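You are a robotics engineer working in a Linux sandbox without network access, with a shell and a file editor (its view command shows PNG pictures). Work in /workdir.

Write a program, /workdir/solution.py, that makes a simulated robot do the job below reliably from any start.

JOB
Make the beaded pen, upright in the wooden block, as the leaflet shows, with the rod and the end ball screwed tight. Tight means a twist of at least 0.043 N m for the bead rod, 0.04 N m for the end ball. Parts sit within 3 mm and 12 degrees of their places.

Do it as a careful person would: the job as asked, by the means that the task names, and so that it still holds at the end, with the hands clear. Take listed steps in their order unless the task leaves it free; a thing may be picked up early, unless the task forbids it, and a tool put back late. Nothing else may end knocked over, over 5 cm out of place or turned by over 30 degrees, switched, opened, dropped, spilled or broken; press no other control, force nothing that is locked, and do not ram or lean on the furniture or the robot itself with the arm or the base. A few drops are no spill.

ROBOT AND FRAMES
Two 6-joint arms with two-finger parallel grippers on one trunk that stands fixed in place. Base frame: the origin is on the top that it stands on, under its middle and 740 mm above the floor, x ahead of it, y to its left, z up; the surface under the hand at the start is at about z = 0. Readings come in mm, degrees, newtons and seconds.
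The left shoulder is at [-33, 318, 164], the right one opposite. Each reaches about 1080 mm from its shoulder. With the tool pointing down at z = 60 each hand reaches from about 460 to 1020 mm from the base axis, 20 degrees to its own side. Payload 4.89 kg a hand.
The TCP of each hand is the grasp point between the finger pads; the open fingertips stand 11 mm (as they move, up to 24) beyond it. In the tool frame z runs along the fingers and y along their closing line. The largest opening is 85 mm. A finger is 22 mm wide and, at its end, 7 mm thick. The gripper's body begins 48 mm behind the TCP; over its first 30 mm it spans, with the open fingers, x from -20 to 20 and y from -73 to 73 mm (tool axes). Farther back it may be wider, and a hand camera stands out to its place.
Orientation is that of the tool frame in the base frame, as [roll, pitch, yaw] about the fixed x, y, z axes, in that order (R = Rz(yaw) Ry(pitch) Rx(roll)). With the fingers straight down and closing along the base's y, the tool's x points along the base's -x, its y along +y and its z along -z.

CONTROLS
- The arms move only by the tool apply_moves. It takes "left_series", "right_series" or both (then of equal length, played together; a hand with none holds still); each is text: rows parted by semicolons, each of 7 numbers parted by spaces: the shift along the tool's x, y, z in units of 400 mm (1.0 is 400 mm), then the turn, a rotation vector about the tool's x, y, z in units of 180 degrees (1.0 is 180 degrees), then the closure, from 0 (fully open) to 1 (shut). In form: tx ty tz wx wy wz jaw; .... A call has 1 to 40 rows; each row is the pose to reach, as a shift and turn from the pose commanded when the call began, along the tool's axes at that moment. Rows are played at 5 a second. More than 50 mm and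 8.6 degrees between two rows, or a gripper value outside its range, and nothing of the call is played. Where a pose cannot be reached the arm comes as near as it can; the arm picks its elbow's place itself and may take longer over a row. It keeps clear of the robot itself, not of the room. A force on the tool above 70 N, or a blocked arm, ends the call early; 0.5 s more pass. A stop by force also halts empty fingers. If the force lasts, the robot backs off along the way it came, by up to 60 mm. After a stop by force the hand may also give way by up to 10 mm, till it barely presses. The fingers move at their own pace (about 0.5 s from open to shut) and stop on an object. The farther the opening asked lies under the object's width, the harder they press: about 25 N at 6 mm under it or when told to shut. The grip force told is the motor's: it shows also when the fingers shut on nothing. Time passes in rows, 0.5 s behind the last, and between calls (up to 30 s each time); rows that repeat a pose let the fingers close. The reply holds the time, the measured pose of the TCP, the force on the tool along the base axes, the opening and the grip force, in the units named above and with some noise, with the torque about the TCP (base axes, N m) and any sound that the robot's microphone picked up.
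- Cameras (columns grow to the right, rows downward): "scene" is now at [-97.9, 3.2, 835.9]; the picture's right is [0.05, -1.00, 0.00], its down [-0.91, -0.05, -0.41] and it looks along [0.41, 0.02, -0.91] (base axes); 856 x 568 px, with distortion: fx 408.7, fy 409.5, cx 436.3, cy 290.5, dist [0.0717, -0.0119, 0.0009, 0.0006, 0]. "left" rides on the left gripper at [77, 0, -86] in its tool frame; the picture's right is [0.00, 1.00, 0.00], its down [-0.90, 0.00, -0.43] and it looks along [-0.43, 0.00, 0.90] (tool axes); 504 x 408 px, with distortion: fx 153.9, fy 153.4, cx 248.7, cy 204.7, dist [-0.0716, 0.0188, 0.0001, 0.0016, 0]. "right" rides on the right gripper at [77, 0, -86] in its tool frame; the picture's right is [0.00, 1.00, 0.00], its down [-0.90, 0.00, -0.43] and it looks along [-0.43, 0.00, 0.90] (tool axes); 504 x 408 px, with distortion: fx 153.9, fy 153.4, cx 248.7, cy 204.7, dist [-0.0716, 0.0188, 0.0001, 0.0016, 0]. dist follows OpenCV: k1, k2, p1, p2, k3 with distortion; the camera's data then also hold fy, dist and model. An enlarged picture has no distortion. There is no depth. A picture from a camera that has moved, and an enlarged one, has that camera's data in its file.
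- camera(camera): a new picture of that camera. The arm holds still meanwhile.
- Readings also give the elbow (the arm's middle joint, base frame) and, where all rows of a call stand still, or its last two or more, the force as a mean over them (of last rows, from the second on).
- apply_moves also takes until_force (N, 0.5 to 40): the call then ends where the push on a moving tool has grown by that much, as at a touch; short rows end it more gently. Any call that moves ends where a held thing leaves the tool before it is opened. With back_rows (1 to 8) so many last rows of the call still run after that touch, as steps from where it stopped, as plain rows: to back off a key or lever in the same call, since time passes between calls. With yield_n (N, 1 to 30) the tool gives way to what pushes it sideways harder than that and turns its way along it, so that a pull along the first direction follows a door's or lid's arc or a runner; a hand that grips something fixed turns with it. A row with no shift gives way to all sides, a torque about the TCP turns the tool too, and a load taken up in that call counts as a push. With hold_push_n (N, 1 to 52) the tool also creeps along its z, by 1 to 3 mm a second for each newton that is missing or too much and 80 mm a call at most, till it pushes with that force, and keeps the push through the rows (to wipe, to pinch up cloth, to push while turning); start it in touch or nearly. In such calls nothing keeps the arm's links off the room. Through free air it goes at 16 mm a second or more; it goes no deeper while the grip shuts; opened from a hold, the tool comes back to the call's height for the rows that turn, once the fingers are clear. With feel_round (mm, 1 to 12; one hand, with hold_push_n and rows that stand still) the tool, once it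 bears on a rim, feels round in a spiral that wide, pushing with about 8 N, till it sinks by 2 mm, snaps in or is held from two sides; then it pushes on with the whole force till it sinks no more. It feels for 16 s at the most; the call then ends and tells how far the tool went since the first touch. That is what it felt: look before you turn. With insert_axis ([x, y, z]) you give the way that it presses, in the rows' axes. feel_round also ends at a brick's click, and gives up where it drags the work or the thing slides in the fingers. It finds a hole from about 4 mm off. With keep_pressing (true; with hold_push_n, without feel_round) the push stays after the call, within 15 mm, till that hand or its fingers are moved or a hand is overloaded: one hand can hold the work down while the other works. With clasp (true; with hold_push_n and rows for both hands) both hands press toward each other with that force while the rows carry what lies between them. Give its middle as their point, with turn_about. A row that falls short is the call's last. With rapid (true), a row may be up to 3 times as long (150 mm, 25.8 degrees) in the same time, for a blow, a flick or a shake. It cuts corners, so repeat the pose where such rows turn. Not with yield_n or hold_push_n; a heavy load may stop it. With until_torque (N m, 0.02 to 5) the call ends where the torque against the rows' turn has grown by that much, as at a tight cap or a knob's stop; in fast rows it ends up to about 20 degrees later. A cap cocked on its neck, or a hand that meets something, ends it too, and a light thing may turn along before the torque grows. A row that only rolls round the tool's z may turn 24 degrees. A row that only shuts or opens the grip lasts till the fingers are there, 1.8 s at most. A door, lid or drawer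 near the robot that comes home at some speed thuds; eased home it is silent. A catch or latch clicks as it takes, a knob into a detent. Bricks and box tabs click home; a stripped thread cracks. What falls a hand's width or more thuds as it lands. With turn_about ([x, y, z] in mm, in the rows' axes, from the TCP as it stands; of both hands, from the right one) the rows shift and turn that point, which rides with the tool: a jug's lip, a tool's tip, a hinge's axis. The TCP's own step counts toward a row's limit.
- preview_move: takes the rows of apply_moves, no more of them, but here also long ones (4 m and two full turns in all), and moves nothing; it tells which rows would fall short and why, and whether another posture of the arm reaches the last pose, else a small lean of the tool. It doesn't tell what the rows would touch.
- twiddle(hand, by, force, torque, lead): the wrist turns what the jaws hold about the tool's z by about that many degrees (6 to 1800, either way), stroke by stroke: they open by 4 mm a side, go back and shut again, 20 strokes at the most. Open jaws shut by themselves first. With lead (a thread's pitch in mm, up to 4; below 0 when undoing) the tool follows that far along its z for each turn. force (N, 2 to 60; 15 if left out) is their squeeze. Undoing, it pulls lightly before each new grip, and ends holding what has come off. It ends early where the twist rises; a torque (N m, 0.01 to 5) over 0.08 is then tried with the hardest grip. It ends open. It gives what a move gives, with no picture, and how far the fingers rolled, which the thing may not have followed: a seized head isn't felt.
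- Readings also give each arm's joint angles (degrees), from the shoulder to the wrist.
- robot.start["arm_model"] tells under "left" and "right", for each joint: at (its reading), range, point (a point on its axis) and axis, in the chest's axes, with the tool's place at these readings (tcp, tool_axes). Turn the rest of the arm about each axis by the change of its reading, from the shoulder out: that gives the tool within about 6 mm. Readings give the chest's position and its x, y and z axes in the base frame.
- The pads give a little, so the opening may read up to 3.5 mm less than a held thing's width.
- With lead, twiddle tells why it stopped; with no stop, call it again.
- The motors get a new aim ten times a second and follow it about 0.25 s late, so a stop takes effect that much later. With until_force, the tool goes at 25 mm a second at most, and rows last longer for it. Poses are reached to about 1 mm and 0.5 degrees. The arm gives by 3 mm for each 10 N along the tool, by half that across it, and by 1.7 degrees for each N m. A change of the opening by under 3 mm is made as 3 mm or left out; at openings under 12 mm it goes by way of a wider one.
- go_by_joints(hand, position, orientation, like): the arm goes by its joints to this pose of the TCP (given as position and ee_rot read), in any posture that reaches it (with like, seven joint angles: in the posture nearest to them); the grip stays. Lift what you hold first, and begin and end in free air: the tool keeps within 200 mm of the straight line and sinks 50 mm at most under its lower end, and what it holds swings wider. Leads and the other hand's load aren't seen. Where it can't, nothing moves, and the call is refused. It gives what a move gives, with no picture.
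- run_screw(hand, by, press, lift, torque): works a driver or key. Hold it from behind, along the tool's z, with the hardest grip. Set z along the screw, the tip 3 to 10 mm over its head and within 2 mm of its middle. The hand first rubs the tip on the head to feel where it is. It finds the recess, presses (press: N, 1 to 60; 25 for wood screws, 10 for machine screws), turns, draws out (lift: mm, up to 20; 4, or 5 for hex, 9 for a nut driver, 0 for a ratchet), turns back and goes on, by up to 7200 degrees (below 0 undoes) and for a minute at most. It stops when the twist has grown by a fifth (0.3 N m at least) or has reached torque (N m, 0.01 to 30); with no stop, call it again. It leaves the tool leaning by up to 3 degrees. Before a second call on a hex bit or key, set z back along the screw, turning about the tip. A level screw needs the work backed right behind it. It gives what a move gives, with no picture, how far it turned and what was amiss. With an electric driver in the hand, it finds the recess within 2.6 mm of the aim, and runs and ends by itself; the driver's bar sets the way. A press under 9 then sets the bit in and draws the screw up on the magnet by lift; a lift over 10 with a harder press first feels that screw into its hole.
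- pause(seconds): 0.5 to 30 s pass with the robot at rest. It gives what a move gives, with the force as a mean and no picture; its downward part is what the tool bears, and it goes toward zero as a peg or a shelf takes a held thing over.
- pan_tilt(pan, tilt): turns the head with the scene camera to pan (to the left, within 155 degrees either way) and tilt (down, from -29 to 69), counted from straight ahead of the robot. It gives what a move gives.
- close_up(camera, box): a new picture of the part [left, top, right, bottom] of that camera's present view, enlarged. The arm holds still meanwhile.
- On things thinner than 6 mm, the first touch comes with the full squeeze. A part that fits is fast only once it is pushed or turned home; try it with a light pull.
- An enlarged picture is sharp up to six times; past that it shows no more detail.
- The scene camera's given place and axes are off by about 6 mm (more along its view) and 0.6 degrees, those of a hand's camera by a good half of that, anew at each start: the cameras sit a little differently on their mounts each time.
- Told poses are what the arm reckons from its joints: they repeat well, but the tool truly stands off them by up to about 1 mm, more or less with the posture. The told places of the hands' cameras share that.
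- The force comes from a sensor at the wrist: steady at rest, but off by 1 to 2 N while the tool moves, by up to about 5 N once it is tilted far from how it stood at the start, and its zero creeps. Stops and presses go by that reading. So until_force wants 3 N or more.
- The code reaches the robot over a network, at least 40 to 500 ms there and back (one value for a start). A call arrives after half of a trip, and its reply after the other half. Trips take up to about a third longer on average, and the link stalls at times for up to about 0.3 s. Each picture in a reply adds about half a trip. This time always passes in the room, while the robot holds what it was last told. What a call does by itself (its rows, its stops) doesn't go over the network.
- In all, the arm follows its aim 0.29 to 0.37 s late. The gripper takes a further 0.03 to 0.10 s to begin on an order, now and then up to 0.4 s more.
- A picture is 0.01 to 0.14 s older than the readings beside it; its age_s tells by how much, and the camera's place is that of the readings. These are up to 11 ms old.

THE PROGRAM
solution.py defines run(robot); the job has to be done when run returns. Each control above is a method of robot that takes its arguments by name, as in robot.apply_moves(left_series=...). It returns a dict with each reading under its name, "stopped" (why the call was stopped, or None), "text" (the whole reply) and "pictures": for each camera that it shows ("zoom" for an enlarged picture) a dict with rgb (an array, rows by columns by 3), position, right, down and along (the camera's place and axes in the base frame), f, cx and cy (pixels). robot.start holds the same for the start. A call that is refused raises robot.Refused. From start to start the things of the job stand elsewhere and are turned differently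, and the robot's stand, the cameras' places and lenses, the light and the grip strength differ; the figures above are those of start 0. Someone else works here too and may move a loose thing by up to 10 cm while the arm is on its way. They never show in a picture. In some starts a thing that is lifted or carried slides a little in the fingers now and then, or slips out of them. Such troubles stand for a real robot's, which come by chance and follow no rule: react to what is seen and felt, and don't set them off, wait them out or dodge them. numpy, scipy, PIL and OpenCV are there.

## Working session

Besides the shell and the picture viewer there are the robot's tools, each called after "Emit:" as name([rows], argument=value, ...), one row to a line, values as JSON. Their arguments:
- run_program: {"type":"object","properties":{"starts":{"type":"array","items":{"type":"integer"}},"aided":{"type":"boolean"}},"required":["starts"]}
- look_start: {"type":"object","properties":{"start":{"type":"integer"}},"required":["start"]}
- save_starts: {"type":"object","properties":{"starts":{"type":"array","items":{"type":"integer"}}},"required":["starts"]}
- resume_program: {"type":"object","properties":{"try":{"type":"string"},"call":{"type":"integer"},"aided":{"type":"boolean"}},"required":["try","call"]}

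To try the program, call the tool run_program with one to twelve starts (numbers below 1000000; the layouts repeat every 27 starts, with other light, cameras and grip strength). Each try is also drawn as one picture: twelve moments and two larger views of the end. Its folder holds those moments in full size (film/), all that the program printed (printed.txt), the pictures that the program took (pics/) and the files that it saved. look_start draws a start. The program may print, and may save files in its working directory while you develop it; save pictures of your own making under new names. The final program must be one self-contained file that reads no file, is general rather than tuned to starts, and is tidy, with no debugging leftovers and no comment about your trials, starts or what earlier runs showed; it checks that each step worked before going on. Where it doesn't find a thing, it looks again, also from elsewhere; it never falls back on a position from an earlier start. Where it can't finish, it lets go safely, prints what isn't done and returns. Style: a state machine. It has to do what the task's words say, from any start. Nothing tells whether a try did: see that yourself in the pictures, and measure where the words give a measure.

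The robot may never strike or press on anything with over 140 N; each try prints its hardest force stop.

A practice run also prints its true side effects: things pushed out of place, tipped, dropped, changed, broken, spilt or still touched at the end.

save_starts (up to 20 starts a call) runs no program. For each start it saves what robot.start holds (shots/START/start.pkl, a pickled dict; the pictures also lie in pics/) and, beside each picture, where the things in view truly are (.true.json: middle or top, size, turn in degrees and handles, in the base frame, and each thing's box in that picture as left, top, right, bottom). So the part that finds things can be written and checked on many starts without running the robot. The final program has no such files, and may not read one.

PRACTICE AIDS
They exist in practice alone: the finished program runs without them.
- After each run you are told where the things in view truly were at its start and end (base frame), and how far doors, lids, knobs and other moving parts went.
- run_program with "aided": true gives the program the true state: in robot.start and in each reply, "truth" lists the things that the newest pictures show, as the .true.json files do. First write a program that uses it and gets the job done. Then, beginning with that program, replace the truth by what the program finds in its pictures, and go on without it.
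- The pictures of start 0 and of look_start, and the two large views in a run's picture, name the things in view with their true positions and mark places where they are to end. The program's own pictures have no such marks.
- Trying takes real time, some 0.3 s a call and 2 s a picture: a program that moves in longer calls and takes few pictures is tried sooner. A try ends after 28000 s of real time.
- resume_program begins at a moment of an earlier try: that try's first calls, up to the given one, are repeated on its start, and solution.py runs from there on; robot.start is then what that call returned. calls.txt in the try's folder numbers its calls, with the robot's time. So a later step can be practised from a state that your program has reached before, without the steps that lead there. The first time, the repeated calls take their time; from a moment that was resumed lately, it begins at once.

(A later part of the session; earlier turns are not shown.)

```bash
cd /workdir && sed -n 380,730p src/e_job.py; cat dev/build.py dev/rec.py dev/ev.sh; cat dev/x5.py
```

```text
    def next_part(self):
        print(f"{self.part.name}: in place")
        self.step, self.set_downs = self.step + 1, 0
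        return self.locate if self.step < len(LEAFLET) else self.inspect

    # ---- the states

    def start(self):
        for hand in (self.left, self.right):
            hand.go(at_height(hand.aim, max(hand.aim[2], 400)), opening=30)
        self.follow(self.right, [(330, 330, 620, 170), *PARKING[2:]])
        self.right.parked = True
        return self.calibrate

    def calibrate(self):
        self.again = self.calibrate
        for hand in (self.left, self.right):
            if not hand.calibrated:
                self.calibrate_camera(hand)
        return self.locate

    def locate(self):
        """Find where the next part stands."""
        part, self.again = self.part, self.locate
        self.use(self.carrier)
        if self.stray is not None:
            return self.search
        if part in BEADS:
            if not any(bead is part for _, bead, _ in self.stock):
                self.look_round("beads")
                self.take_stock()
            choices = [entry for entry in self.stock if entry[1] is part]
            if not choices:
                self.stray = self.layout["beads"][0]
                return self.search
            best = max(choices, key=lambda entry: entry[0])
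            self.stock = [entry for entry in self.stock if entry is not best]
            self.source = best[2]
        else:
            self.look_round("parts")
            self.source = on_board(self.layout["parts"], part.seat, part.mark)
        return self.pick

    def pick(self):
        part, hand, point = self.part, self.hand, self.source
        yaw, lean = self.choose_grip(point, part.reach, (0, -10, -20) if part in BEADS else (0,))
        along = attitude(yaw, lean)[:, 2]
        hand.jaw = 1 - 30 / FULL_OPENING
        self.travel(point - 42 * along, yaw, lean)
        for radius, reach in ((10, 42), (3, part.reach + abs(lean) / 10)):
            view = hand.zoom(point)
            found, match = recognise(view, hand.white, part, point, radius)
            log('pick', part.name, found, found - point, match, view)
            if match < 0.38:
                self.stray = point if part is BALL else None
                raise Trouble("it is not where it should be")
            point = self.source = found
            self.lower(point - reach * along)
        return self.lift(UP)

    def search(self):
        """Look for a part that has come loose, over one patch of the table after another."""
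        part, hand, self.again = self.part, self.use(self.carrier), self.locate
        last, self.stray = at_height(self.stray, BOARD_TOP), None
        self.rise(hand)
        hand.set_fingers(30)
        for patch in sorted(last + box_points(220, 220, 0, 110), key=lambda patch: apart(patch, last)):
            grip = self.find_grip(at_height(patch, TRAVEL), 0)
            if not grip or grip.merit < 0:
                continue
            self.travel(patch, grip.yaw)
            view = hand.zoom(patch, 3.5)
            fits = [recognise(view, hand.white, part, guess, 1.5) for guess in view.likely_spots(part.shape, patch, 80)]
            log('search', patch, view, [(p.round(), round(m, 2)) for p, m in fits if m > 0.25])
            for point, match in sorted(fits, key=lambda fit: -fit[1]):
                if match > 0.38 and self.examine(view, point):
                    return self.pick if self.source[2] > part.mark - 3 else self.pick_loose
        raise Trouble("it has come loose and cannot be found")

    def pick_loose(self):
        """Take a part off a flat surface. One that lies on its side is taken along its hole, to be rolled upright."""
        part, hand, point = self.part, self.hand, self.source
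        self.stray, floor = point, BOARD_TOP * (point[2] > BOARD_TOP)
        others, tilt = clutter(self.layout, floor), np.degrees(np.arccos(self.hole_line[2]))

        def clearance(yaw, ahead):
            offsets = np.abs((others[:, :2] - (point + ahead * heading(yaw))[:2]) @ attitude(yaw)[:2, :2])
            return ((offsets - [HALF_FINGER, part.width / 2 + 11]).max(axis=1) - others[:, 2]).min()

        toward = azimuth(self.hole_line)
        ways = [(tilt, 5.5, [toward]), (180 - tilt, 5.5, [toward + 180])] if tilt > 18 else []
        ways += [(0, ahead, range(0, 360, 10)) for ahead in (0, 6, -6)]
        for least, (self.roll, ahead, yaws) in product((0, -4), ways):
            if grip := self.find_grip(point, 19, yaws=[yaw for yaw in yaws if clearance(yaw, ahead) > least]):
                break
        else:
            raise Trouble("the fingers find no room round it")
        place = at_height(point + ahead * heading(grip.yaw), floor + FINGERTIP)
        hand.go(at_height(hand.aim, 100), opening=part.width + 7)
        hand.go(at_height(place, 100), grip.yaw)
        self.lower(place + 4 * UP)
        hand.feel(place - 2 * UP, 3, 0.5)
        log('floor', hand.place - place, self.roll, ahead)
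        hand.go(hand.aim + (hand.place[2] - hand.aim[2] + 0.9) * UP)
        self.stray = None
        return self.lift(self.hole_line if tilt > 18 else UP)

    def set_down(self):
        """Put the load on a flat place of its board, rolled over if need be, to be taken afresh."""
        hand, self.again = self.use(self.carrier), self.set_down
        roll = min(self.roll, 45)
        spots = [on_board(self.layout[self.board], place, BOARD_TOP) for place in FREE_PLACES[self.board]]
        options = [(grip, spot) for spot in spots if (grip := self.find_grip(spot, 27, sorted({roll, 0.6 * roll})[::-1]))]
        if not options:
            raise Trouble("there is no room to set it down")
        (yaw, lean, _), spot = max(options, key=lambda option: option[0].merit)
        axes = attitude(yaw, lean)
        place = at_height(spot - axes @ self.load.point, BOARD_TOP + axes[2] @ [HALF_FINGER, 0, -FINGERTIP])
        self.travel(place, yaw, lean)
        self.lower(place + 6 * UP)
        hand.feel(place - 2 * UP, 3, 0.7)
        log('set down', hand.place - place, lean, truth(self, self.part.name))
        self.let_go()
        self.stray, self.roll, self.again = spot, 0.0, self.locate
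        self.set_downs += 1
        if self.set_downs > MOST_SET_DOWNS:
            raise Trouble("it does not come upright")
        return self.locate

    def seat_barrel(self):
        self.pen = self.aim_at(hole, BLOCK_TOP, "block's hole", 77)
        if not self.enters(51, 42):
            self.hand.press(6, 2)
        if self.lead_height() > 43:
            return self.retry
        self.sink(BARREL_TOP - BARREL.drop + 1, 6, 3)
        return self.leave

    def seat_cartridge(self):
        self.aim_at(barrel_top, BARREL_TOP, "barrel", 101)
        if not self.enters(92, 77):
            return self.retry
        self.sink(self.clear_of(BARREL_TOP), 6, 3)
        return self.leave

    def set_rod(self):
        self.aim_at(barrel_top, BARREL_TOP, "barrel", 124)
        if not self.enters(105, 100.3):
            return self.retry
        self.sink(CAP_TOP - 1, 3, 0.5)
        return self.leave

    def thread_bead(self):
        on_tip = ROD_TOP + self.part.height / 2
        self.aim_at(rod_tip(ROD_TOP - self.stack), ROD_TOP, "rod's tip", on_tip + 17)
        if not self.enters(on_tip + 3, on_tip - 4.5):
            return self.retry
        self.sink(max(self.clear_of(self.stack), self.clear_of(ROD_TOP - 69)), 6, 3)
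        return self.leave

    def set_ball(self):
        """Push the ball on lightly, start its thread, and try it with a light pull."""
        self.hold_barrel()
        hand = self.use(self.right)
        self.aim_at(rod_tip(7), ROD_TOP, "rod's tip", 196, turn=160)
        self.sink(181, 5, 5)
        hanging = hand.push()
        self.sink(BALL_CENTRE - 2, 3, 0.7)
        hand.slide(yaw=hand.yaw - 158, about=hand.aim + hand.aim_axes @ self.load.point, hold_push_n=4)
        log('turned', hand.yaw, self.lead_height(), hand.reading('contact_force'), truth(self, 'ball', 'rod'))
        home = hand.aim
        for lift in (1.5, 3, 4.5, 6):
            hand.go(home + lift * UP, step=1)
            pull = hanging - hand.push()
            log('pull', lift, pull)
            if pull > 2.5:
                hand.go(home + UP, step=1)
                return self.leave
        return self.retry

    def retry(self):
        """The part did not go on: draw it back and aim again."""
        self.hand.go(self.hand.aim + 20 * UP, step=8)
        self.misses = (self.misses + 1) % (2 if self.part is BALL else len(NUDGES))
        log('NOTE miss', self.misses, truth(self, self.part.name))
        if self.misses:
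            return self.again
        if not self.part.drop:
            # A round part may have rolled in the fingers; set down on its flat end, it rights itself.
            self.again = self.set_down
        raise Trouble("it does not go on")

    def leave(self):
        """Let go of the part and draw back, to look at it."""
        self.let_go()
        self.again = self.check
        return self.check

    def check(self):
        """See that the part is on the pen, from one side after another."""
        part, hand = self.part, self.use(self.carrier)
        shape, z = {BARREL: (barrel_top, BARREL_TOP), CARTRIDGE: (cartridge_top(9), CARTRIDGE_TOP),
                    ROD: (ROD.shape, ROD_TOP + THREAD_LENGTH), BALL: (ball, BALL_CENTRE + 1.5)
                    }.get(part, (part.shape, self.stack + part.height / 2))
        spot, above = at_height(self.pen, z), at_height(self.pen, 42 + (ROD_TOP if part in BEADS else z))
        if apart(hand.aim, above) > 25:
            self.travel(above, self.choose_grip(above, 0, pen=False)[0])
        hand.go(at_height(hand.aim, above[2]), step=20)
        neutral = hand.posture().neutral_yaw
        for yaw in (hand.yaw, neutral, neutral + 60, neutral - 60):
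            hand.go(above, yaw, 0, opening=30, rest=2)
            view = hand.zoom(spot)
            point, match = recognise(view, hand.white, part._replace(shape=shape), spot, 6)
            log('check', part.name, point, point - spot, match, view, truth(self, part.name, 'block'))
            if match > 0.42:
                if part is BARREL:
                    self.pen = point
                return self.screw_rod if part is ROD else self.screw_ball if part is BALL else self.next_part()
        self.stray, self.again = None if part.drop else self.pen, self.locate
        raise Trouble("it is not on the pen")

    def screw_rod(self):
        """Spin the rod down by its tip."""
        self.again = self.screw_rod
        self.hold_barrel()
        hand = self.use(self.right)
        tip = self.look_down(ROD.shape, ROD_TOP + 1, "rod's tip", rise=2)
        first = hand.posture(tip).neutral_yaw + 120
        place = at_height(tip, ROD_TOP - 6)
        self.lower(place, first)
        for stroke in range(5):
            hand.go(place - 0.5 * stroke * UP, first)
            self.grip(ROD)
            hand.go(hand.aim - 0.6 * UP, first - 240)
            hand.set_fingers(16)
        log(truth(self, 'rod', 'barrel'))
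        return self.tighten_rod

    def tighten_rod(self):
        """The thin rod slips in the fingers, so its cap takes the last of the turn, from a slant."""
        hand = self.hand
        axis = at_height(self.look_down(rod_cap, CAP_TOP, "rod's cap", rise=1), CAP_TOP - 4)
        first, lean = self.choose_grip(axis, 18, (-25, 25), swing=40, pen=False)
        place = axis - 18 * attitude(first, lean)[:, 2]
        hand.jaw = 1 - 24 / FULL_OPENING
        self.travel(place, first, lean)
        self.lower(place)
        for stroke in range(6):
            tight = self.wrench(BARREL, axis, 0, 40 - 4 * (stroke % 2)) > TIGHT
            if tight:
                break
            hand.go(yaw=first - 4 * (1 - stroke % 2), about=axis)
        hand.go(at_height(hand.aim, TRAVEL), step=15)
        if not tight:
            raise Trouble("it does not come tight")
        self.release_barrel()
        return self.next_part()

    def screw_ball(self):
        self.again = self.screw_ball
        self.hold_barrel()
        hand = self.use(self.right)
        centre = self.look_down(ball, BALL_CENTRE + 1, "ball", rise=2)
        first = hand.posture(centre).neutral_yaw + 130
        self.lower(at_height(centre, BALL_CENTRE + 1.5 + BALL.reach), first)
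        for _ in range(8):
            if self.wrench(BALL, centre, 236, 24) > TIGHT:
                break
            hand.go(hand.aim - 0.4 * UP, first)
        else:
            raise Trouble("it does not come tight")
        self.rise(hand)
        self.release_barrel()
        return self.next_part()

    def inspect(self):
        """See that the finished pen stands upright; it can lean a little in its hole."""
        self.again = self.inspect
        hand = self.use(self.right)
        hand.set_fingers(30)
        centre = self.look_down(ball, BALL_CENTRE, "ball", rise=2)
        foot = self.pinpoint(barrel_foot, BLOCK_TOP, "barrel", 90)
        log('inspect', centre, foot, apart(centre, foot), truth(self, 'ball', 'block'))
        if apart(centre, foot) > 2:
            self.lower(at_height(centre, BALL_CENTRE + BALL.reach))
            self.grip(BALL)
            hand.go(at_height(foot, hand.aim[2]), step=1, rest=2)
            hand.set_fingers(30)
            raise Trouble("the pen leaned, and has been set straight")
        print("The pen is finished.")
        return None

    def recover(self):
        """After a trouble: take stock of the hands, look round afresh, and go back to the step."""
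        part, hand = self.part, self.carrier
        if self.load and abs(hand.set_fingers(0) - part.width) > 2 - (part is ROD):
            log('LOST', part.name, hand.opening, truth(self, part.name))
            if hand.opening > 1 and not part.drop:
                # It has been squeezed up behind the pads, and would fall if the fingers opened here.
                self.roll, self.again = 0.0, self.set_down
            else:
                self.stray = None if part.drop else hand.place
                self.load, self.misses, self.again = None, 0, self.locate
        if not self.load:
            hand.set_fingers(max(30, hand.opening))
        self.release_barrel()
        self.use(hand)
        self.stock = []
        self.look_round(self.board)
        log(truth(self, part.name))
        return self.again

    def give_up(self):
        """Set down what is held where it came from, and clear the hands."""
        self.release_barrel()
        hand = self.use(self.carrier)
        if self.load:
            yaw, lean = self.choose_grip(self.source, self.load.point[2], (self.load.lean,))
            place = self.source - attitude(yaw, lean) @ self.load.point
            self.travel(place, yaw, lean)
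            hand.feel(place, step=4)
            self.let_go()
        self.rise(hand)
        return None


def run(robot):
    job = Job(robot)
    state, troubles = job.start, Counter()
    while state:
        log('==', state.__name__, job.readings["time"])
        try:
            state = state()
        except (Trouble, robot.Refused) as trouble:
            print(f"{job.part.name}: {trouble}")
            log('TROUBLE', trouble)
            troubles[job.step] += 1
            state = (job.recover if troubles[job.step] < MOST_TROUBLES
                     else job.give_up if troubles[job.step] < MOST_TROUBLES + 2 else None)
    if job.step < len(LEAFLET):
        print("Not done:", ", ".join(part.name for part in LEAFLET[job.step:]))
# build.py [extra.py ...] -> dev solution.py
import sys,glob
src=''.join(open(f).read() for f in sorted(glob.glob('/workdir/src/*.py')))
open('/workdir/solution.py','w').write(src+''.join('\n'+open(f).read() for f in sys.argv[1:])+'\n'+open('/workdir/dev/rec.py').read())
# ---- dev recorder
import pickle, sys as _sys
np.set_printoptions(precision=2,suppress=True,linewidth=200)
_INHAND=[]; _SEEN={}; _REC=[]; _TAG=['']; _LOG=open('log.txt','w'); _JOB=[]; _CALLS=[0]
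_V0=View.__init__
def _vinit(self,picture,hand):
    _V0(self,picture,hand)
    names=[]; f=_sys._getframe(2)
    while f and len(names)<4: names.append(f.f_code.co_name); f=f.f_back
    pic=dict(picture); pic['rgb']=cv2.imencode('.png',picture['rgb'])[1]
    self.idx=len(_REC); j=_JOB[0] if _JOB else None
    _REC.append(dict(pic=pic,hand=hand.name,place=hand.place,axes=hand.axes,shift=hand.camera_shift,turn=hand.camera_turn,white=hand.white,w=hand.opening,tag=_TAG[0],who=names,step=j and j.step,held=j and j.load and j.load.point,axis=j and j.load and j.load.axis,pen=j and j.pen,time=hand.readings.get('time'),finds=[]))
View.__init__=_vinit
View.__repr__=lambda s:'#%d'%s.idx
_F0=View.find
def _find(self,shape,guess,radius,sideways=None):
    r=_F0(self,shape,guess,radius,sideways); _REC[self.idx]['finds'].append((np.array(guess),radius,r[0],r[1],shape(r[0],self.eye))); return r
View.find=_find
def _fmt(a):
    if isinstance(a,(float,np.floating)): return '%.3g'%a if abs(a)<1 else '%.1f'%a
    return str(a)
def log(*a): _LOG.write('[%d] '%_CALLS[0]+' '.join(_fmt(x) for x in a)+'\n'); _LOG.flush()
def truth(job,*keys):
    job=_JOB[0]
    return [(t['name'][:8],t['centre'],t['yaw'],t['tilt']) for t in job.readings.get('truth') or [] if any(k in t['name'] for k in keys)]
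_J0=Job.__init__
def _jinit(self,robot): _JOB.append(self); _J0(self,robot)
Job.__init__=_jinit
class _Spy:
    def __init__(s,r):
        for t in r.start.get('truth') or []: _SEEN.setdefault(t['name'],[]).append(np.array(t['centre']))
        s._r=r; s.start=dict(r.start); s.Refused=r.Refused
        if 'RESUME' in globals(): s.start['pictures']={h:dict(l,rgb=np.zeros((408,504,3))) for h,l in LENS.items()}
    def __getattr__(s,n):
        f=getattr(s._r,n)
        def g(**k):
            _CALLS[0]+=1; r=f(**k)
            for t in r.get('truth') or []:
                key=t['name']; c=np.array(t['centre']); L=_SEEN.setdefault(key,[])
                if key!='mica tub' and len(L) and min(np.linalg.norm(c[:2]-o[:2]) for o in L)>8 and c[2]<60 and not(_JOB[0].step and np.linalg.norm(c[:2]-_JOB[0].pen[:2])<8 and 'block' not in key) and min(np.linalg.norm(c[:2]-np.array(r.get(h+'_position',[9e3]*3))[:2]) for h in('left','right'))>25: log('  MOVED',key,L[-1],c,t['yaw'],t['tilt']); L.append(c)
                elif not len(L): L.append(c)
            j=_JOB[0]
            if j.load is None: _INHAND.clear()
            elif r.get('truth') and j.carrier.name+'_position' in r:
                c=[t for t in r['truth'] if j.part.name in t['name']]; P=np.array(r[j.carrier.name+'_position'])
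                if c:
                    t=min(c,key=lambda t:np.linalg.norm(t['centre']-P)); A=Rotation.from_euler('xyz',r[j.carrier.name+'_ee_rot'],degrees=True).as_matrix()
                    q=np.array([*(A.T@(t['centre']-P)),t['tilt']])
                    if np.linalg.norm(q[:3])<80:
                        if not _INHAND: _INHAND.append(q)
                        elif (np.abs(q-_INHAND[-1])/[1,1,1,1.6]).max()>1.9 and r[j.carrier.name+'_opening']<j.part.width+3: log('  SLID',j.part.name,_INHAND[-1],q,'at',P); _INHAND.append(q)
            if r.get('stopped'): log('  STOP',n,r['stopped'][:90],r[_JOB[0].hand.name+'_position'],r[_JOB[0].hand.name+'_contact_force'])
            if n=='apply_moves':
                if 'as far as' in r['text']: log('  SHORT',r['text'][r['text'].index('as far as'):][:160].split('\n')[0])
                for l in r['text'].split('\n'):
                    if 'sound' in l or 'heard' in l or 'microphone' in l: log('  SOUND',l[:160])
            return r
        return g
_run=run
def run(robot):
    try: _run(_Spy(robot))
    finally: pickle.dump(_REC,open('views.pkl','wb'))
# ev.sh N [tail]: events of the runs numbered N
for d in /workdir/runs/$1_*; do echo "## $(basename $d) $(tail -1 $d/calls.txt)"; grep 'STOP\|MOVED\|SHORT\|SOUND\|SLID\|LOST\|TROUBLE\|NOTE' $d/log.txt | sed 's/apply_moves stopped in//;s/the force on the tool changed by as much as was asked; the/touch/' | grep -v "touch\|it sank\|torque grew" | cut -c1-200; [ -n "$2" ] && tail -$2 $d/log.txt | cut -c1-230; done; true
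def near(job,name,p):
    job.readings.update({k:v for k,v in job.robot.camera(camera=job.hand.name).items() if k=='truth'})
    c=[t for t in job.readings['truth'] if name in t['name'] and not any(np.linalg.norm(np.array(t['centre'])-o)<3 for o in job.old)]
    return min(c,key=lambda t:np.linalg.norm(np.array(t['centre'])-p)) if c else None
def take(job,part,point,lean):
    hand=job.hand
    yaw,_=job.choose_grip(point,part.reach,(lean,)); along=attitude(yaw,lean)[:,2]
    hand.jaw=1-30/FULL_OPENING; job.travel(point-42*along,yaw,lean)
    point,_=recognise(hand.zoom(point),hand.white,part,point,10)
    job.lower(point-(part.reach+abs(lean)/10)*along); job.grip(part); hand.go(hand.aim+40*UP,step=8)
def shots(job,t):
    p=np.array(t['centre'],float); hand=job.hand
    try:
        yaw,_=job.choose_grip(at_height(p,100),0,(0,),swing=90)
        hand.go(at_height(hand.aim,150),lean=0); hand.go(at_height(p,100),yaw,0,opening=30,rest=2)
        for k in range(2):
            _TAG[0]=dict(t); hand.zoom(p); _TAG[0]=''
            if k==0: hand.go(yaw=yaw-90,rest=2)
    except Trouble as e: log('TROUBLE',e)
def run(robot):
    job=Job(robot); job.old=[]; job.start(); job.calibrate_camera(job.left); hand=job.left
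    job.look_round('beads'); job.take_stock(); stock=[e for e in job.stock]
    seed=int(job.pen[0]); rng=np.random.default_rng(seed); rng.shuffle(stock)
    job.old=[np.array(t['centre']) for t in job.readings['truth']]
    for (_,bead,point),cell in zip(stock,[(-26,-27),(26,-27),(-26,27),(26,27)]):
        try:
            job.step=LEAFLET.index(bead); take(job,bead,point,-20)
            spot=on_board(job.layout['beads'],cell,BOARD_TOP+55)
            yaw,lean=job.choose_grip(spot,18,(rng.choice([0,10,25]),-10))
            job.travel(spot,yaw,lean); hand.go(spot-18*attitude(yaw,lean)[:,2],rest=2); hand.set_fingers(bead.width+3); robot.pause(seconds=3)
            t=near(job,bead.name,spot)
            if t: log('DROP',bead.name,lean+20,apart(t['centre'],spot),t['centre'][2],t['tilt'],t['yaw']); job.old.append(np.array(t['centre'])); shots(job,t)
            else: log('DROP',bead.name,'not seen')
        except Trouble as e: log('TROUBLE',e)
    job.calibrate_camera(job.right); hand=job.right; job.step=10; job.look_round('parts'); job.old=[]
    board=job.layout['parts']; point=on_board(board,BALL.seat,BALL.mark); spot=on_board(board,(8,-5),BOARD_TOP)
    for k,tilt in enumerate((rng.choice([8,14]),20,28,0)):
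        try:
            if k==0: take(job,BALL,point,tilt)
            else:
                yaw,_=job.choose_grip(point,20,(0,)); job.travel(point,yaw); hand.go(at_height(point,70),opening=24)
                point,m=recognise(hand.zoom(point),hand.white,BALL,point,4); job.lower(at_height(point,BOARD_TOP+FINGERTIP+.8)); job.grip(BALL); hand.go(hand.aim+6*UP)
                if tilt:
                    c=hand.aim-19.7*UP; hand.go(c-19.7*attitude(hand.yaw,tilt)[:,2],lean=tilt)
            if k==0:
                yaw,_=job.choose_grip(spot,25,(0,)); hand.go(at_height(hand.aim,150),lean=0); hand.go(at_height(spot,150),yaw); hand.go(at_height(spot,70))
            if tilt:
                low=FINGERTIP*np.cos(np.radians(hand.lean))+11*np.sin(np.radians(abs(hand.lean)))
                hand.go(at_height(hand.aim,BOARD_TOP+low+.8),step=3,rest=2)
            else: hand.go(hand.aim+45*UP,lean=20)
            t0=near(job,'end ball',spot); hand.set_fingers(15); robot.pause(seconds=2); hand.set_fingers(24)
            t=near(job,'end ball',spot); log('DROP ball',tilt,t0['tilt'],t0['centre'],t['centre'],t['tilt'],t['yaw']); point=np.array(t['centre'],float)
            hand.go(hand.aim+30*UP)
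            if not tilt: shots(job,t)
        except Trouble as e: log('TROUBLE',e)
```

```bash
cd /workdir && cp -r src tmp/src_039 && python3 dev/build.py && python3 -c "import ast;ast.parse(open('solution.py').read())" && nproc
```

```text
2
```

Emit:
run_program(starts=[1,5,8,10,12,16], aided=true)

```text
start 1: the program ran to its end; ended at 1017 s after 554 calls; force stops 0; side effects: none; picture: runs/039_start1/film.png
truly, at the start (base frame, mm): wooden pen block middle [194.0, 31.0, 23.0], turned -80.0 degrees; short pen barrel middle [266.0, 239.0, 54.0], turned -100.0 degrees; brass ink cartridge middle [255.0, 170.0, 57.0], turned -100.0 degrees; pink bead middle [269.0, -123.0, 31.0], turned -69.0 degrees; gold spacer middle [357.0, -201.0, 28.0], turned -69.0 degrees; white bead middle [236.0, -192.0, 32.0], turned -69.0 degrees; big teal bead middle [287.0, -172.0, 34.0], turned -69.0 degrees; yellow bead middle [320.0, -104.0, 32.0], turned -69.0 degrees; gold spacer middle [217.0, -143.0, 28.0], turned -69.0 degrees; pink bead middle [305.0, -221.0, 31.0], turned -69.0 degrees; bead rod middle [183.0, 254.0, 66.0], turned -100.0 degrees; end ball middle [170.0, 185.0, 32.0], turned -100.0 degrees; beaded pen leaflet middle [518.0, -34.0, 133.0], turned -89.0 degrees; mica tub middle [565.0, -620.0, 35.0], turned -75.0 degrees; black bead middle [338.0, -153.0, 31.0], turned -69.0 degrees
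truly, at the end (base frame, mm): wooden pen block middle [194.0, 30.0, 23.0], turned -80.0 degrees; short pen barrel middle [194.0, 31.0, 46.0], turned -147.0 degrees; pink bead middle [194.0, 30.0, 100.0], turned -98.0 degrees; gold spacer middle [194.0, 31.0, 153.0], turned 167.0 degrees; white bead middle [194.0, 31.0, 116.0], turned -98.0 degrees; big teal bead middle [194.0, 31.0, 130.0], turned -105.0 degrees; yellow bead middle [194.0, 31.0, 144.0], turned -124.0 degrees; gold spacer middle [194.0, 31.0, 108.0], turned -103.0 degrees; pink bead middle [194.0, 31.0, 160.0], turned -104.0 degrees; bead rod middle [194.0, 31.0, 124.0], turned -165.0 degrees; end ball middle [194.0, 31.0, 173.0], turned -62.0 degrees; pen parts board middle [221.0, 211.0, 24.0], turned -100.0 degrees; black bead middle [338.0, -153.0, 31.0], turned -69.0 degrees; bead board middle [287.0, -172.0, 16.0], turned -69.0 degrees; red bead middle [254.0, -240.0, 32.0], turned -69.0 degrees; beaded pen leaflet middle [518.0, -34.0, 133.0], turned -89.0 degrees
barrel: in place
cartridge: in place
bead rod: in place
pink bead: in place
gold spacer: in place
white bead: in place
teal bead: in place
yellow bead: in place
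gold spacer: in place
pink bead: in place
end ball: in place
The pen is finished.

start 5: the program ran to its end; ended at 1187 s after 580 calls; force stops 0; side effects: none; picture: runs/039_start5/film.png
truly, at the start (base frame, mm): wooden pen block middle [252.0, -99.0, 23.0], turned -115.0 degrees; short pen barrel middle [314.0, 132.0, 54.0], turned -103.0 degrees; brass ink cartridge middle [300.0, 64.0, 57.0], turned -103.0 degrees; pink bead middle [334.0, -220.0, 31.0], turned -97.0 degrees; gold spacer middle [376.0, -329.0, 28.0], turned -97.0 degrees; white bead middle [273.0, -265.0, 32.0], turned -97.0 degrees; big teal bead middle [328.0, -271.0, 34.0], turned -97.0 degrees; yellow bead middle [389.0, -226.0, 32.0], turned -97.0 degrees; gold spacer middle [279.0, -213.0, 28.0], turned -97.0 degrees; pink bead middle [322.0, -323.0, 31.0], turned -97.0 degrees; bead rod middle [231.0, 151.0, 66.0], turned -103.0 degrees; end ball middle [216.0, 82.0, 32.0], turned -103.0 degrees; beaded pen leaflet middle [552.0, -93.0, 133.0], turned -91.0 degrees; pen parts board middle [267.0, 107.0, 24.0], turned -103.0 degrees; mica tub middle [615.0, -720.0, 35.0], turned -74.0 degrees; black bead middle [383.0, -278.0, 31.0], turned -97.0 degrees
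truly, at the end (base frame, mm): wooden pen block middle [252.0, -100.0, 23.0], turned -115.0 degrees; short pen barrel middle [252.0, -100.0, 46.0], turned -155.0 degrees; pink bead middle [252.0, -99.0, 100.0], turned -92.0 degrees; gold spacer middle [252.0, -100.0, 153.0], turned -141.0 degrees; white bead middle [252.0, -99.0, 116.0], turned -135.0 degrees; big teal bead middle [252.0, -99.0, 130.0], turned -135.0 degrees; yellow bead middle [252.0, -99.0, 144.0], turned -173.0 degrees; gold spacer middle [252.0, -100.0, 108.0], turned -148.0 degrees; pink bead middle [252.0, -99.0, 160.0], turned -135.0 degrees; bead rod middle [252.0, -100.0, 124.0], turned -178.0 degrees; end ball middle [252.0, -100.0, 173.0], turned -83.0 degrees; bead board middle [328.0, -271.0, 16.0], turned -97.0 degrees; red bead middle [267.0, -316.0, 32.0], turned -97.0 degrees; black bead middle [382.0, -277.0, 31.0], turned -97.0 degrees; pen parts board middle [267.0, 107.0, 24.0], turned -103.0 degrees; beaded pen leaflet middle [552.0, -93.0, 133.0], turned -91.0 degrees
barrel: in place
cartridge: in place
bead rod: in place
pink bead: in place
gold spacer: in place
white bead: in place
teal bead: in place
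yellow bead: in place
gold spacer: in place
pink bead: in place
end ball: in place
The pen is finished.

start 8: the program ran to its end; ended at 1115 s after 555 calls; force stops 0; side effects: none; picture: runs/039_start8/film.png
truly, at the start (base frame, mm): wooden pen block middle [233.0, -80.0, 23.0], turned -92.0 degrees; short pen barrel middle [328.0, 122.0, 54.0], turned -91.0 degrees; brass ink cartridge middle [328.0, 53.0, 57.0], turned -91.0 degrees; pink bead middle [303.0, -207.0, 31.0], turned -109.0 degrees; gold spacer middle [322.0, -323.0, 28.0], turned -109.0 degrees; white bead middle [234.0, -239.0, 32.0], turned -109.0 degrees; big teal bead middle [286.0, -256.0, 34.0], turned -109.0 degrees; yellow bead middle [355.0, -225.0, 32.0], turned -109.0 degrees; gold spacer middle [251.0, -190.0, 28.0], turned -109.0 degrees; pink bead middle [270.0, -306.0, 31.0], turned -109.0 degrees; bead rod middle [243.0, 123.0, 66.0], turned -91.0 degrees; end ball middle [242.0, 53.0, 32.0], turned -91.0 degrees; beaded pen leaflet middle [543.0, -144.0, 133.0], turned -93.0 degrees; mica tub middle [615.0, -720.0, 35.0], turned -75.0 degrees; black bead middle [339.0, -274.0, 31.0], turned -109.0 degrees; pen parts board middle [288.0, 87.0, 24.0], turned -91.0 degrees
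truly, at the end (base frame, mm): wooden pen block middle [232.0, -81.0, 23.0], turned -92.0 degrees; short pen barrel middle [232.0, -81.0, 46.0], turned -146.0 degrees; pink bead middle [232.0, -81.0, 100.0], turned -138.0 degrees; gold spacer middle [232.0, -81.0, 153.0], turned -143.0 degrees; white bead middle [232.0, -81.0, 116.0], turned -122.0 degrees; big teal bead middle [232.0, -81.0, 130.0], turned -144.0 degrees; yellow bead middle [232.0, -81.0, 144.0], turned -148.0 degrees; gold spacer middle [232.0, -81.0, 108.0], turned -167.0 degrees; pink bead middle [232.0, -82.0, 160.0], turned -142.0 degrees; bead rod middle [232.0, -81.0, 124.0], turned -137.0 degrees; end ball middle [233.0, -81.0, 173.0], turned -62.0 degrees; pen parts board middle [288.0, 87.0, 24.0], turned -91.0 degrees; red bead middle [218.0, -288.0, 32.0], turned -109.0 degrees; bead board middle [287.0, -256.0, 16.0], turned -109.0 degrees; black bead middle [339.0, -274.0, 31.0], turned -109.0 degrees; beaded pen leaflet middle [543.0, -144.0, 133.0], turned -93.0 degrees
barrel: in place
cartridge: in place
bead rod: in place
pink bead: in place
gold spacer: in place
white bead: in place
teal bead: in place
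yellow bead: in place
gold spacer: in place
pink bead: in place
end ball: in place
The pen is finished.

start 10: the program ran to its end; ended at 379 s after 197 calls; force stops 0; side effects: none; picture: runs/039_start10/film.png
truly, at the start (base frame, mm): wooden pen block middle [284.0, 22.0, 23.0], turned -109.0 degrees; short pen barrel middle [390.0, 223.0, 54.0], turned -98.0 degrees; brass ink cartridge middle [381.0, 155.0, 57.0], turned -98.0 degrees; pink bead middle [294.0, -134.0, 31.0], turned -71.0 degrees; gold spacer middle [380.0, -214.0, 28.0], turned -71.0 degrees; white bead middle [259.0, -201.0, 32.0], turned -71.0 degrees; big teal bead middle [311.0, -183.0, 34.0], turned -71.0 degrees; yellow bead middle [346.0, -116.0, 32.0], turned -71.0 degrees; gold spacer middle [242.0, -152.0, 28.0], turned -71.0 degrees; pink bead middle [328.0, -232.0, 31.0], turned -71.0 degrees; bead rod middle [306.0, 235.0, 66.0], turned -98.0 degrees; end ball middle [296.0, 166.0, 32.0], turned -98.0 degrees; beaded pen leaflet middle [610.0, 69.0, 133.0], turned -92.0 degrees; mica tub middle [665.0, -620.0, 35.0], turned -74.0 degrees; black bead middle [363.0, -165.0, 31.0], turned -71.0 degrees; pen parts board middle [345.0, 194.0, 24.0], turned -98.0 degrees
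truly, at the end (base frame, mm): wooden pen block middle [284.0, 22.0, 23.0], turned -109.0 degrees; short pen barrel middle [283.0, 22.0, 46.0], turned -141.0 degrees; brass ink cartridge middle [283.0, 22.0, 51.0], turned -126.0 degrees; pink bead middle [294.0, -134.0, 31.0], turned -71.0 degrees; white bead middle [259.0, -201.0, 32.0], turned -71.0 degrees; big teal bead middle [311.0, -183.0, 34.0], turned -71.0 degrees; gold spacer middle [242.0, -152.0, 28.0], turned -71.0 degrees; bead rod middle [297.0, 23.0, 94.0], turned -129.0 degrees; end ball middle [296.0, 166.0, 32.0], turned -98.0 degrees; pen parts board middle [345.0, 194.0, 24.0], turned -98.0 degrees; beaded pen leaflet middle [610.0, 69.0, 133.0], turned -92.0 degrees
barrel: in place
cartridge: in place
bead rod: the right hand did not arrive (stopped in row 3 (right hand): the force on the tool changed by as much as was asked; the commanded pose now lies on the row's line, as far along as the tool got)
bead rod: the right hand did not arrive (stopped in row 3 (right hand): the force on the tool changed by as much as was asked; the commanded pose now lies on the row's line, as far along as the tool got)
bead rod: the right hand did not arrive (stopped in row 4 (right hand): the force on the tool changed by as much as was asked; the commanded pose now lies on the row's line, as far along as the tool got)
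bead rod: it is not on the pen
bead rod: it is not where it should be
bead rod: it is not where it should be
bead rod: it is not where it should be
bead rod: it is not where it should be
Not done: bead rod, pink bead, gold spacer, white bead, teal bead, yellow bead, gold spacer, pink bead, end ball

start 12: the program ran to its end; ended at 1111 s after 577 calls; force stops 0; side effects: none; picture: runs/039_start12/film.png
truly, at the start (base frame, mm): wooden pen block middle [165.0, -7.0, 23.0], turned -97.0 degrees; short pen barrel middle [307.0, 241.0, 54.0], turned -87.0 degrees; brass ink cartridge middle [312.0, 172.0, 57.0], turned -87.0 degrees; pink bead middle [252.0, -169.0, 31.0], turned -103.0 degrees; gold spacer middle [283.0, -282.0, 28.0], turned -103.0 degrees; white bead middle [187.0, -207.0, 32.0], turned -103.0 degrees; big teal bead middle [241.0, -219.0, 34.0], turned -103.0 degrees; yellow bead middle [306.0, -181.0, 32.0], turned -103.0 degrees; gold spacer middle [199.0, -157.0, 28.0], turned -103.0 degrees; pink bead middle [230.0, -270.0, 31.0], turned -103.0 degrees; bead rod middle [222.0, 237.0, 66.0], turned -87.0 degrees; end ball middle [226.0, 167.0, 32.0], turned -87.0 degrees; beaded pen leaflet middle [495.0, -85.0, 133.0], turned -93.0 degrees; black bead middle [295.0, -231.0, 31.0], turned -103.0 degrees; mica tub middle [565.0, -620.0, 35.0], turned -74.0 degrees; bead board middle [241.0, -219.0, 16.0], turned -103.0 degrees
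truly, at the end (base frame, mm): wooden pen block middle [238.0, -26.0, 23.0], turned -99.0 degrees; short pen barrel middle [238.0, -26.0, 46.0], turned -138.0 degrees; pink bead middle [239.0, -26.0, 100.0], turned -138.0 degrees; gold spacer middle [238.0, -26.0, 153.0], turned -141.0 degrees; white bead middle [238.0, -26.0, 116.0], turned -135.0 degrees; big teal bead middle [238.0, -26.0, 130.0], turned -135.0 degrees; yellow bead middle [238.0, -26.0, 144.0], turned 173.0 degrees; gold spacer middle [238.0, -26.0, 108.0], turned -135.0 degrees; pink bead middle [238.0, -26.0, 160.0], turned -136.0 degrees; bead rod middle [238.0, -26.0, 124.0], turned -140.0 degrees; end ball middle [238.0, -26.0, 173.0], turned -60.0 degrees; black bead middle [295.0, -231.0, 31.0], turned -103.0 degrees; bead board middle [241.0, -219.0, 16.0], turned -103.0 degrees; beaded pen leaflet middle [495.0, -85.0, 133.0], turned -93.0 degrees; red bead middle [176.0, -258.0, 32.0], turned -103.0 degrees; pen parts board middle [269.0, 204.0, 24.0], turned -87.0 degrees
barrel: the block's hole is not where it should be
barrel: in place
cartridge: in place
bead rod: in place
pink bead: in place
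gold spacer: in place
white bead: in place
teal bead: in place
yellow bead: in place
gold spacer: in place
pink bead: in place
end ball: in place
The pen is finished.

start 16: the program ran to its end; ended at 991 s after 530 calls; force stops 0; side effects: none; picture: runs/039_start16/film.png
truly, at the start (base frame, mm): wooden pen block middle [128.0, -57.0, 23.0], turned -110.0 degrees; short pen barrel middle [229.0, 191.0, 54.0], turned -108.0 degrees; brass ink cartridge middle [209.0, 125.0, 57.0], turned -108.0 degrees; pink bead middle [209.0, -200.0, 31.0], turned -101.0 degrees; gold spacer middle [243.0, -312.0, 28.0], turned -101.0 degrees; white bead middle [145.0, -240.0, 32.0], turned -101.0 degrees; big teal bead middle [199.0, -251.0, 34.0], turned -101.0 degrees; yellow bead middle [263.0, -210.0, 32.0], turned -101.0 degrees; gold spacer middle [155.0, -189.0, 28.0], turned -101.0 degrees; pink bead middle [189.0, -302.0, 31.0], turned -101.0 degrees; bead rod middle [148.0, 217.0, 66.0], turned -108.0 degrees; end ball middle [127.0, 151.0, 32.0], turned -108.0 degrees; beaded pen leaflet middle [441.0, 1.0, 133.0], turned -83.0 degrees; mica tub middle [515.0, -670.0, 35.0], turned -74.0 degrees; black bead middle [253.0, -261.0, 31.0], turned -101.0 degrees; pen parts board middle [181.0, 170.0, 24.0], turned -108.0 degrees
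truly, at the end (base frame, mm): wooden pen block middle [128.0, -57.0, 23.0], turned -110.0 degrees; short pen barrel middle [128.0, -57.0, 46.0], turned -83.0 degrees; gold spacer middle [242.0, -313.0, 28.0], turned -101.0 degrees; big teal bead middle [127.0, -57.0, 130.0], turned -160.0 degrees; yellow bead middle [472.0, -296.0, 7.0], turned -75.0 degrees; pink bead middle [188.0, -302.0, 31.0], turned -101.0 degrees; bead rod middle [128.0, -57.0, 124.0], turned -80.0 degrees; end ball middle [128.0, 150.0, 32.0], turned -108.0 degrees; black bead middle [252.0, -262.0, 31.0], turned -101.0 degrees; beaded pen leaflet middle [457.0, -7.0, 133.0], turned -81.0 degrees; bead board middle [198.0, -251.0, 16.0], turned -101.0 degrees; red bead middle [134.0, -291.0, 32.0], turned -101.0 degrees; mica tub middle [515.0, -670.0, 35.0], turned -74.0 degrees
barrel: in place
cartridge: in place
bead rod: in place
pink bead: in place
gold spacer: in place
white bead: in place
teal bead: in place
yellow bead: it slipped out of the left hand
yellow bead: the fingers find no room round it
yellow bead: the fingers find no room round it
yellow bead: the fingers find no room round it
yellow bead: the fingers find no room round it
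yellow bead: the fingers find no room round it
yellow bead: the fingers find no room round it
yellow bead: the fingers find no room round it
Not done: yellow bead, gold spacer, pink bead, end ball
```

```bash
cd /workdir && sh dev/ev.sh 039; echo; grep -n "set_rod" -A60 runs/039_start10/log.txt | cut -c1-260 | head -110
```

```text
## 039_start1 554 1016.9 s close_up
[74]   MOVED short pen barrel [266. 239.  54.] [194.  30.  46.] -145.0 0
## 039_start10 197 378.8 s close_up
[74]   MOVED short pen barrel [390. 223.  54.] [283.  22.  46.] -143.0 0
[129]   SLID bead rod [-0.77  0.14 61.9   0.  ] [-0.78  0.23 59.8   1.  ] at [284.3  32.2 183.8]
[151]   SLID bead rod [-0.78  0.23 59.8   1.  ] [-5.54 -0.03 59.8   6.  ] at [283.5  21.3 179.8]
[164] TROUBLE it is not on the pen
[173] TROUBLE it is not where it should be
[181] TROUBLE it is not where it should be
[189] TROUBLE it is not where it should be
[197] TROUBLE it is not where it should be
## 039_start12 577 1110.5 s close_up
[13]   MOVED wooden pen block [165.  -7.  23.] [239. -26.  23.] -99.0 0
[14] TROUBLE the block's hole is not where it should be
[98]   MOVED short pen barrel [307. 241.  54.] [238. -26.  46.] -139.0 0
## 039_start16 530 991.0 s apply_moves
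[74]   MOVED short pen barrel [229. 191.  54.] [128. -57.  46.] -83.0 0
[99] NOTE miss 1 [('brass in', [129.0, -59.0, 134.0], -162.0, 1)]
[370]   MOVED yellow bead [ 263. -210.   32.] [ 337. -292.   25.] -91.0 128
[370]   STOP  row 5 (left hand): the held thing left the tool; the commanded pose is now the  [262.0, -210.2, 235.6] [-1.2, -0.2, -0.1]
[370]   SOUND heard: thud
[370] TROUBLE it slipped out of the left hand
[371]   MOVED yellow bead [ 337. -292.   25.] [ 472. -296.    7.] -75.0 97
[371] LOST yellow bead 0 [('yellow b', [472.0, -296.0, 7.0], -75.0, 97)]
[427] TROUBLE the fingers find no room round it
[444] TROUBLE the fingers find no room round it
[461] TROUBLE the fingers find no room round it
[478] TROUBLE the fingers find no room round it
[495] TROUBLE the fingers find no room round it
[512] TROUBLE the fingers find no room round it
[529] TROUBLE the fingers find no room round it
## 039_start5 580 1186.5 s close_up
[75]   MOVED short pen barrel [314. 132.  54.] [252. -99.  46.] -156.0 0
[499]   SLID end ball [-0.01  1.17 17.8   0.  ] [ 1.82 -0.91 17.8   0.  ] at [ 253.2 -100.7  191.8]
## 039_start8 555 1114.7 s close_up
[75]   MOVED short pen barrel [328. 122.  54.] [233. -81.  46.] -141.0 0
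[309]   SLID white bead [ 0.79  0.56 18.2   1.  ] [-0.31  0.68 17.7  22.  ] at [232.4 -81.6 234.7]

81:[114] == set_rod 214.4
82-[115] grip 267.4 -0.025 30.0
83-[119]   STOP apply_moves stopped in row 12 (right hand): the force on the tool changed by as much as was asked; the [284.5, 32.7, 185.2] [0.0, 0.4, 1.6]
84-[120]   STOP apply_moves stopped in row 3 (right hand): the force on the tool changed by as much as was asked; the  [284.1, 32.1, 184.6] [0.1, 0.1, 0.1]
85-[120] TROUBLE the right hand did not arrive (stopped in row 3 (right hand): the force on the tool changed by as much as was asked; the commanded pose now lies on the row's line, as far along as the tool got)
86-[120] == recover 224.4
87-[124] board 0.212 [ 60. 429.] 175.0 0.0251
88-[124] board 0.463 [339. 195.] 80.0 -0.761
89-[124] board 0.664 [ 306. -183.] 110.0 0.00816
90-[124] layout {'block': (array([282.,  21.,   0.]), 70.0), 'parts': (array([339., 195.,   0.]), np.float64(260.0)), 'beads': (array([ 306., -183.,    0.]), np.float64(110.0))}
91-[124] [('bead rod', [291.0, 122.0, 320.0], -157.0, 1)]
92:[124] == set_rod 230.7
93-[125] grip 267.4 -0.025 30.0
94-[128]   STOP apply_moves stopped in row 13 (right hand): the force on the tool changed by as much as was asked; the [285.0, 32.4, 184.3] [0.4, 0.1, 1.6]
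95-[129]   SLID bead rod [-0.77  0.14 61.9   0.  ] [-0.78  0.23 59.8   1.  ] at [284.3  32.2 183.8]
96-[129]   STOP apply_moves stopped in row 3 (right hand): the force on the tool changed by as much as was asked; the  [284.3, 32.2, 183.8] [0.1, 0.4, 1.1]
97-[129] TROUBLE the right hand did not arrive (stopped in row 3 (right hand): the force on the tool changed by as much as was asked; the commanded pose now lies on the row's line, as far along as the tool got)
98-[129] == recover 243.9
99-[133] board 0.219 [ 60. 438.] 175.0 -0.0169
100-[133] board 0.472 [342. 195.] 80.0 -0.769
101-[133] board 0.668 [ 306. -183.] 110.0 0.00576
102-[133] layout {'block': (array([282.,  21.,   0.]), 70.0), 'parts': (array([342., 195.,   0.]), np.float64(260.0)), 'beads': (array([ 306., -183.,    0.]), np.float64(110.0))}
103-[133] [('bead rod', [291.0, 121.0, 321.0], -136.0, 1)]
104:[133] == set_rod 250.2
105-[134] grip 267.4 -0.025 30.0
106-[137]   STOP apply_moves stopped in row 13 (right hand): the force on the tool changed by as much as was asked; the [283.8, 31.9, 183.6] [-0.1, 1.0, 1.5]
107-[138]   STOP apply_moves stopped in row 4 (right hand): the force on the tool changed by as much as was asked; the  [284.0, 32.2, 183.5] [0.1, 0.8, 1.8]
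108-[138] TROUBLE the right hand did not arrive (stopped in row 4 (right hand): the force on the tool changed by as much as was asked; the commanded pose now lies on the row's line, as far along as the tool got)
109-[138] == recover 263.7
110-[142] board 0.217 [ 63. 441.] 172.5 -0.00917
111-[142] board 0.493 [342. 195.] 80.0 -0.768
112-[142] board 0.666 [ 309. -180.] 110.0 0.000874
113-[142] layout {'block': (array([282.,  24.,   0.]), 70.0), 'parts': (array([342., 195.,   0.]), np.float64(260.0)), 'beads': (array([ 309., -180.,    0.]), np.float64(110.0))}
114-[142] [('bead rod', [292.0, 122.0, 320.0], -136.0, 1)]
115:[142] == set_rod 269.9
116-[143] grip 267.4 -0.025 30.0
117-[149] pinpoint barrel [283.43  21.18  82.36] [-0.18 -0.67  1.36] 0.597 [#37, #38]
118-[150]    line [-5.92 -2.   56.19] [-0.11 -0.03 56.2 ] 0.19 #39
119-[150] gauge [ -0.14   0.   -19.8 ] [-0.11 -0.03 56.2 ] -0.025 [('bead rod', [295.0, 23.0, 120.0], -128.0, 1)]
120-[151]   SLID bead rod [-0.78  0.23 59.8   1.  ] [-5.54 -0.03 59.8   6.  ] at [283.5  21.3 179.8]
121-[152] sink 105 False 105.6 [0.1 0.2 0.5]
122-[153] sink 100.3 False 100.3 [0.  0.4 0.4]
123-[154]   STOP apply_moves stopped in row 11 (right hand): the force on the tool changed by as much as was asked; the [283.4, 21.3, 153.5] [-0.4, 0.3, 1.0]
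124-[154] sink 95.0 True 97.3 [-0.4  0.3  1. ]
125-[154] == leave 294.6
126-[155] == check 296.0
127-[158] check bead rod [278.26  19.84 174.25] [-5.35 -2.01  0.  ] 0.298 #40 [('wooden p', [284.0, 22.0, 23.0], -109.0, 0), ('bead rod', [297.0, 23.0, 94.0], -129.0, 0)]
128-[160] check bead rod [289.98  23.6  174.25] [6.37 1.75 0.  ] 0.168 #41 [('wooden p', [284.0, 22.0, 23.0], -109.0, 0), ('bead rod', [297.0, 23.0, 94.0], -129.0, 0)]
129-[162] check bead rod [281.    27.48 174.25] [-2.61  5.63  0.  ] 0.219 #42 [('wooden p', [284.0, 22.0, 23.0], -109.0, 0), ('bead rod', [297.0, 23.0, 94.0], -129.0, 0)]
130-[164] check bead rod [278.14  25.65 174.25] [-5.47  3.8   0.  ] 0.335 #43 [('wooden p', [284.0, 22.0, 23.0], -109.0, 0), ('bead rod', [297.0, 23.0, 94.0], -129.0, 0)]
131-[164] TROUBLE it is not on the pen
132-[164] == recover 309.9
133-[168] board 0.215 [ 63. 432.] 172.5 0.00215
134-[168] board 0.573 [342. 195.] 82.5 -0.766
135-[168] board 0.662 [ 309. -180.] 110.0 -0.000873
136-[168] layout {'block': (array([282.,  21.,   0.]), 70.0), 'parts': (array([342., 195.,   0.]), np.float64(262.5)), 'beads': (array([ 309., -180.,    0.]), np.float64(290.0))}
137-[168] [('bead rod', [297.0, 23.0, 94.0], -129.0, 0)]
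138-[168] == locate 315.1
139-[170] board 0.219 [ 60. 438.] 175.0 -0.0157
140-[170] board 0.573 [342. 195.] 82.5 -0.767
141-[170] board 0.663 [ 309. -180.] 110.0 -0.00188
142-[170] layout {'block': (array([282.,  21.,   0.]), 70.0), 'parts': (array([342., 195.,   0.]), np.float64(262.5)), 'beads': (array([ 309., -180.,    0.]), np.float64(290.0))}
143-[170] == pick 320.2
144-[171] grip 238.7 0 30.0
145-[173] pick bead rod [304.48 245.16 114.  ] [2.53 9.59 0.  ] 0.133 #46
146-[173] TROUBLE it is not where it should be
147-[173] == recover 327.4
148-[176] board 0.22 [ 60. 441.] 175.0 -0.00298
149-[176] board 0.572 [342. 195.] 82.5 -0.759
150-[176] board 0.663 [ 306. -183.] 110.0 0.0088
151-[176] layout {'block': (array([282.,  21.,   0.]), 70.0), 'parts': (array([342., 195.,   0.]), np.float64(262.5)), 'beads': (array([ 306., -183.,    0.]), np.float64(110.0))}
152-[176] [('bead rod', [297.0, 23.0, 94.0], -129.0, 0)]
153-[176] == locate 331.9
154-[178] board 0.212 [ 60. 441.] 172.5 -0.0103
155-[178] board 0.569 [342. 195.] 82.5 -0.769
156-[178] board 0.663 [ 306. -183.] 110.0 0.014
157-[178] layout {'block': (array([282.,  21.,   0.]), 70.0), 'parts': (array([342., 195.,   0.]), np.float64(262.5)), 'beads': (array([ 306., -183.,    0.]), np.float64(110.0))}
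158-[178] == pick 337.3
159-[179] grip 238.7 0 30.0
160-[181] pick bead rod [296.51 245.6  114.  ] [-5.44 10.02  0.  ] 0.139 #49
161-[181] TROUBLE it is not where it should be
162-[181] == recover 344.6
163-[184] board 0.219 [ 60. 429.] 175.0 0.0197
164-[184] board 0.574 [342. 195.] 82.5 -0.764
165-[184] board 0.664 [ 306. -183.] 110.0 0.0109
166-[184] layout {'block': (array([282.,  21.,   0.]), 70.0), 'parts': (array([342., 195.,   0.]), np.float64(262.5)), 'beads': (array([ 306., -183.,    0.]), np.float64(110.0))}
167-[184] [('bead rod', [297.0, 23.0, 94.0], -129.0, 0)]
168-[184] == locate 349.2
169-[186] board 0.211 [ 60. 441.] 175.0 -0.0162
170-[186] board 0.573 [342. 195.] 82.5 -0.766
171-[186] board 0.663 [ 309. -180.] 110.0 -0.00721
172-[186] layout {'block': (array([282.,  21.,   0.]), 70.0), 'parts': (array([342., 195.,   0.]), np.float64(262.5)), 'beads': (array([ 309., -180.,    0.]), np.float64(290.0))}
173-[186] == pick 354.4
174-[187] grip 238.7 0 30.0
175-[189] pick bead rod [304.06 244.39 114.  ] [2.11 8.82 0.  ] 0.137 #52
```

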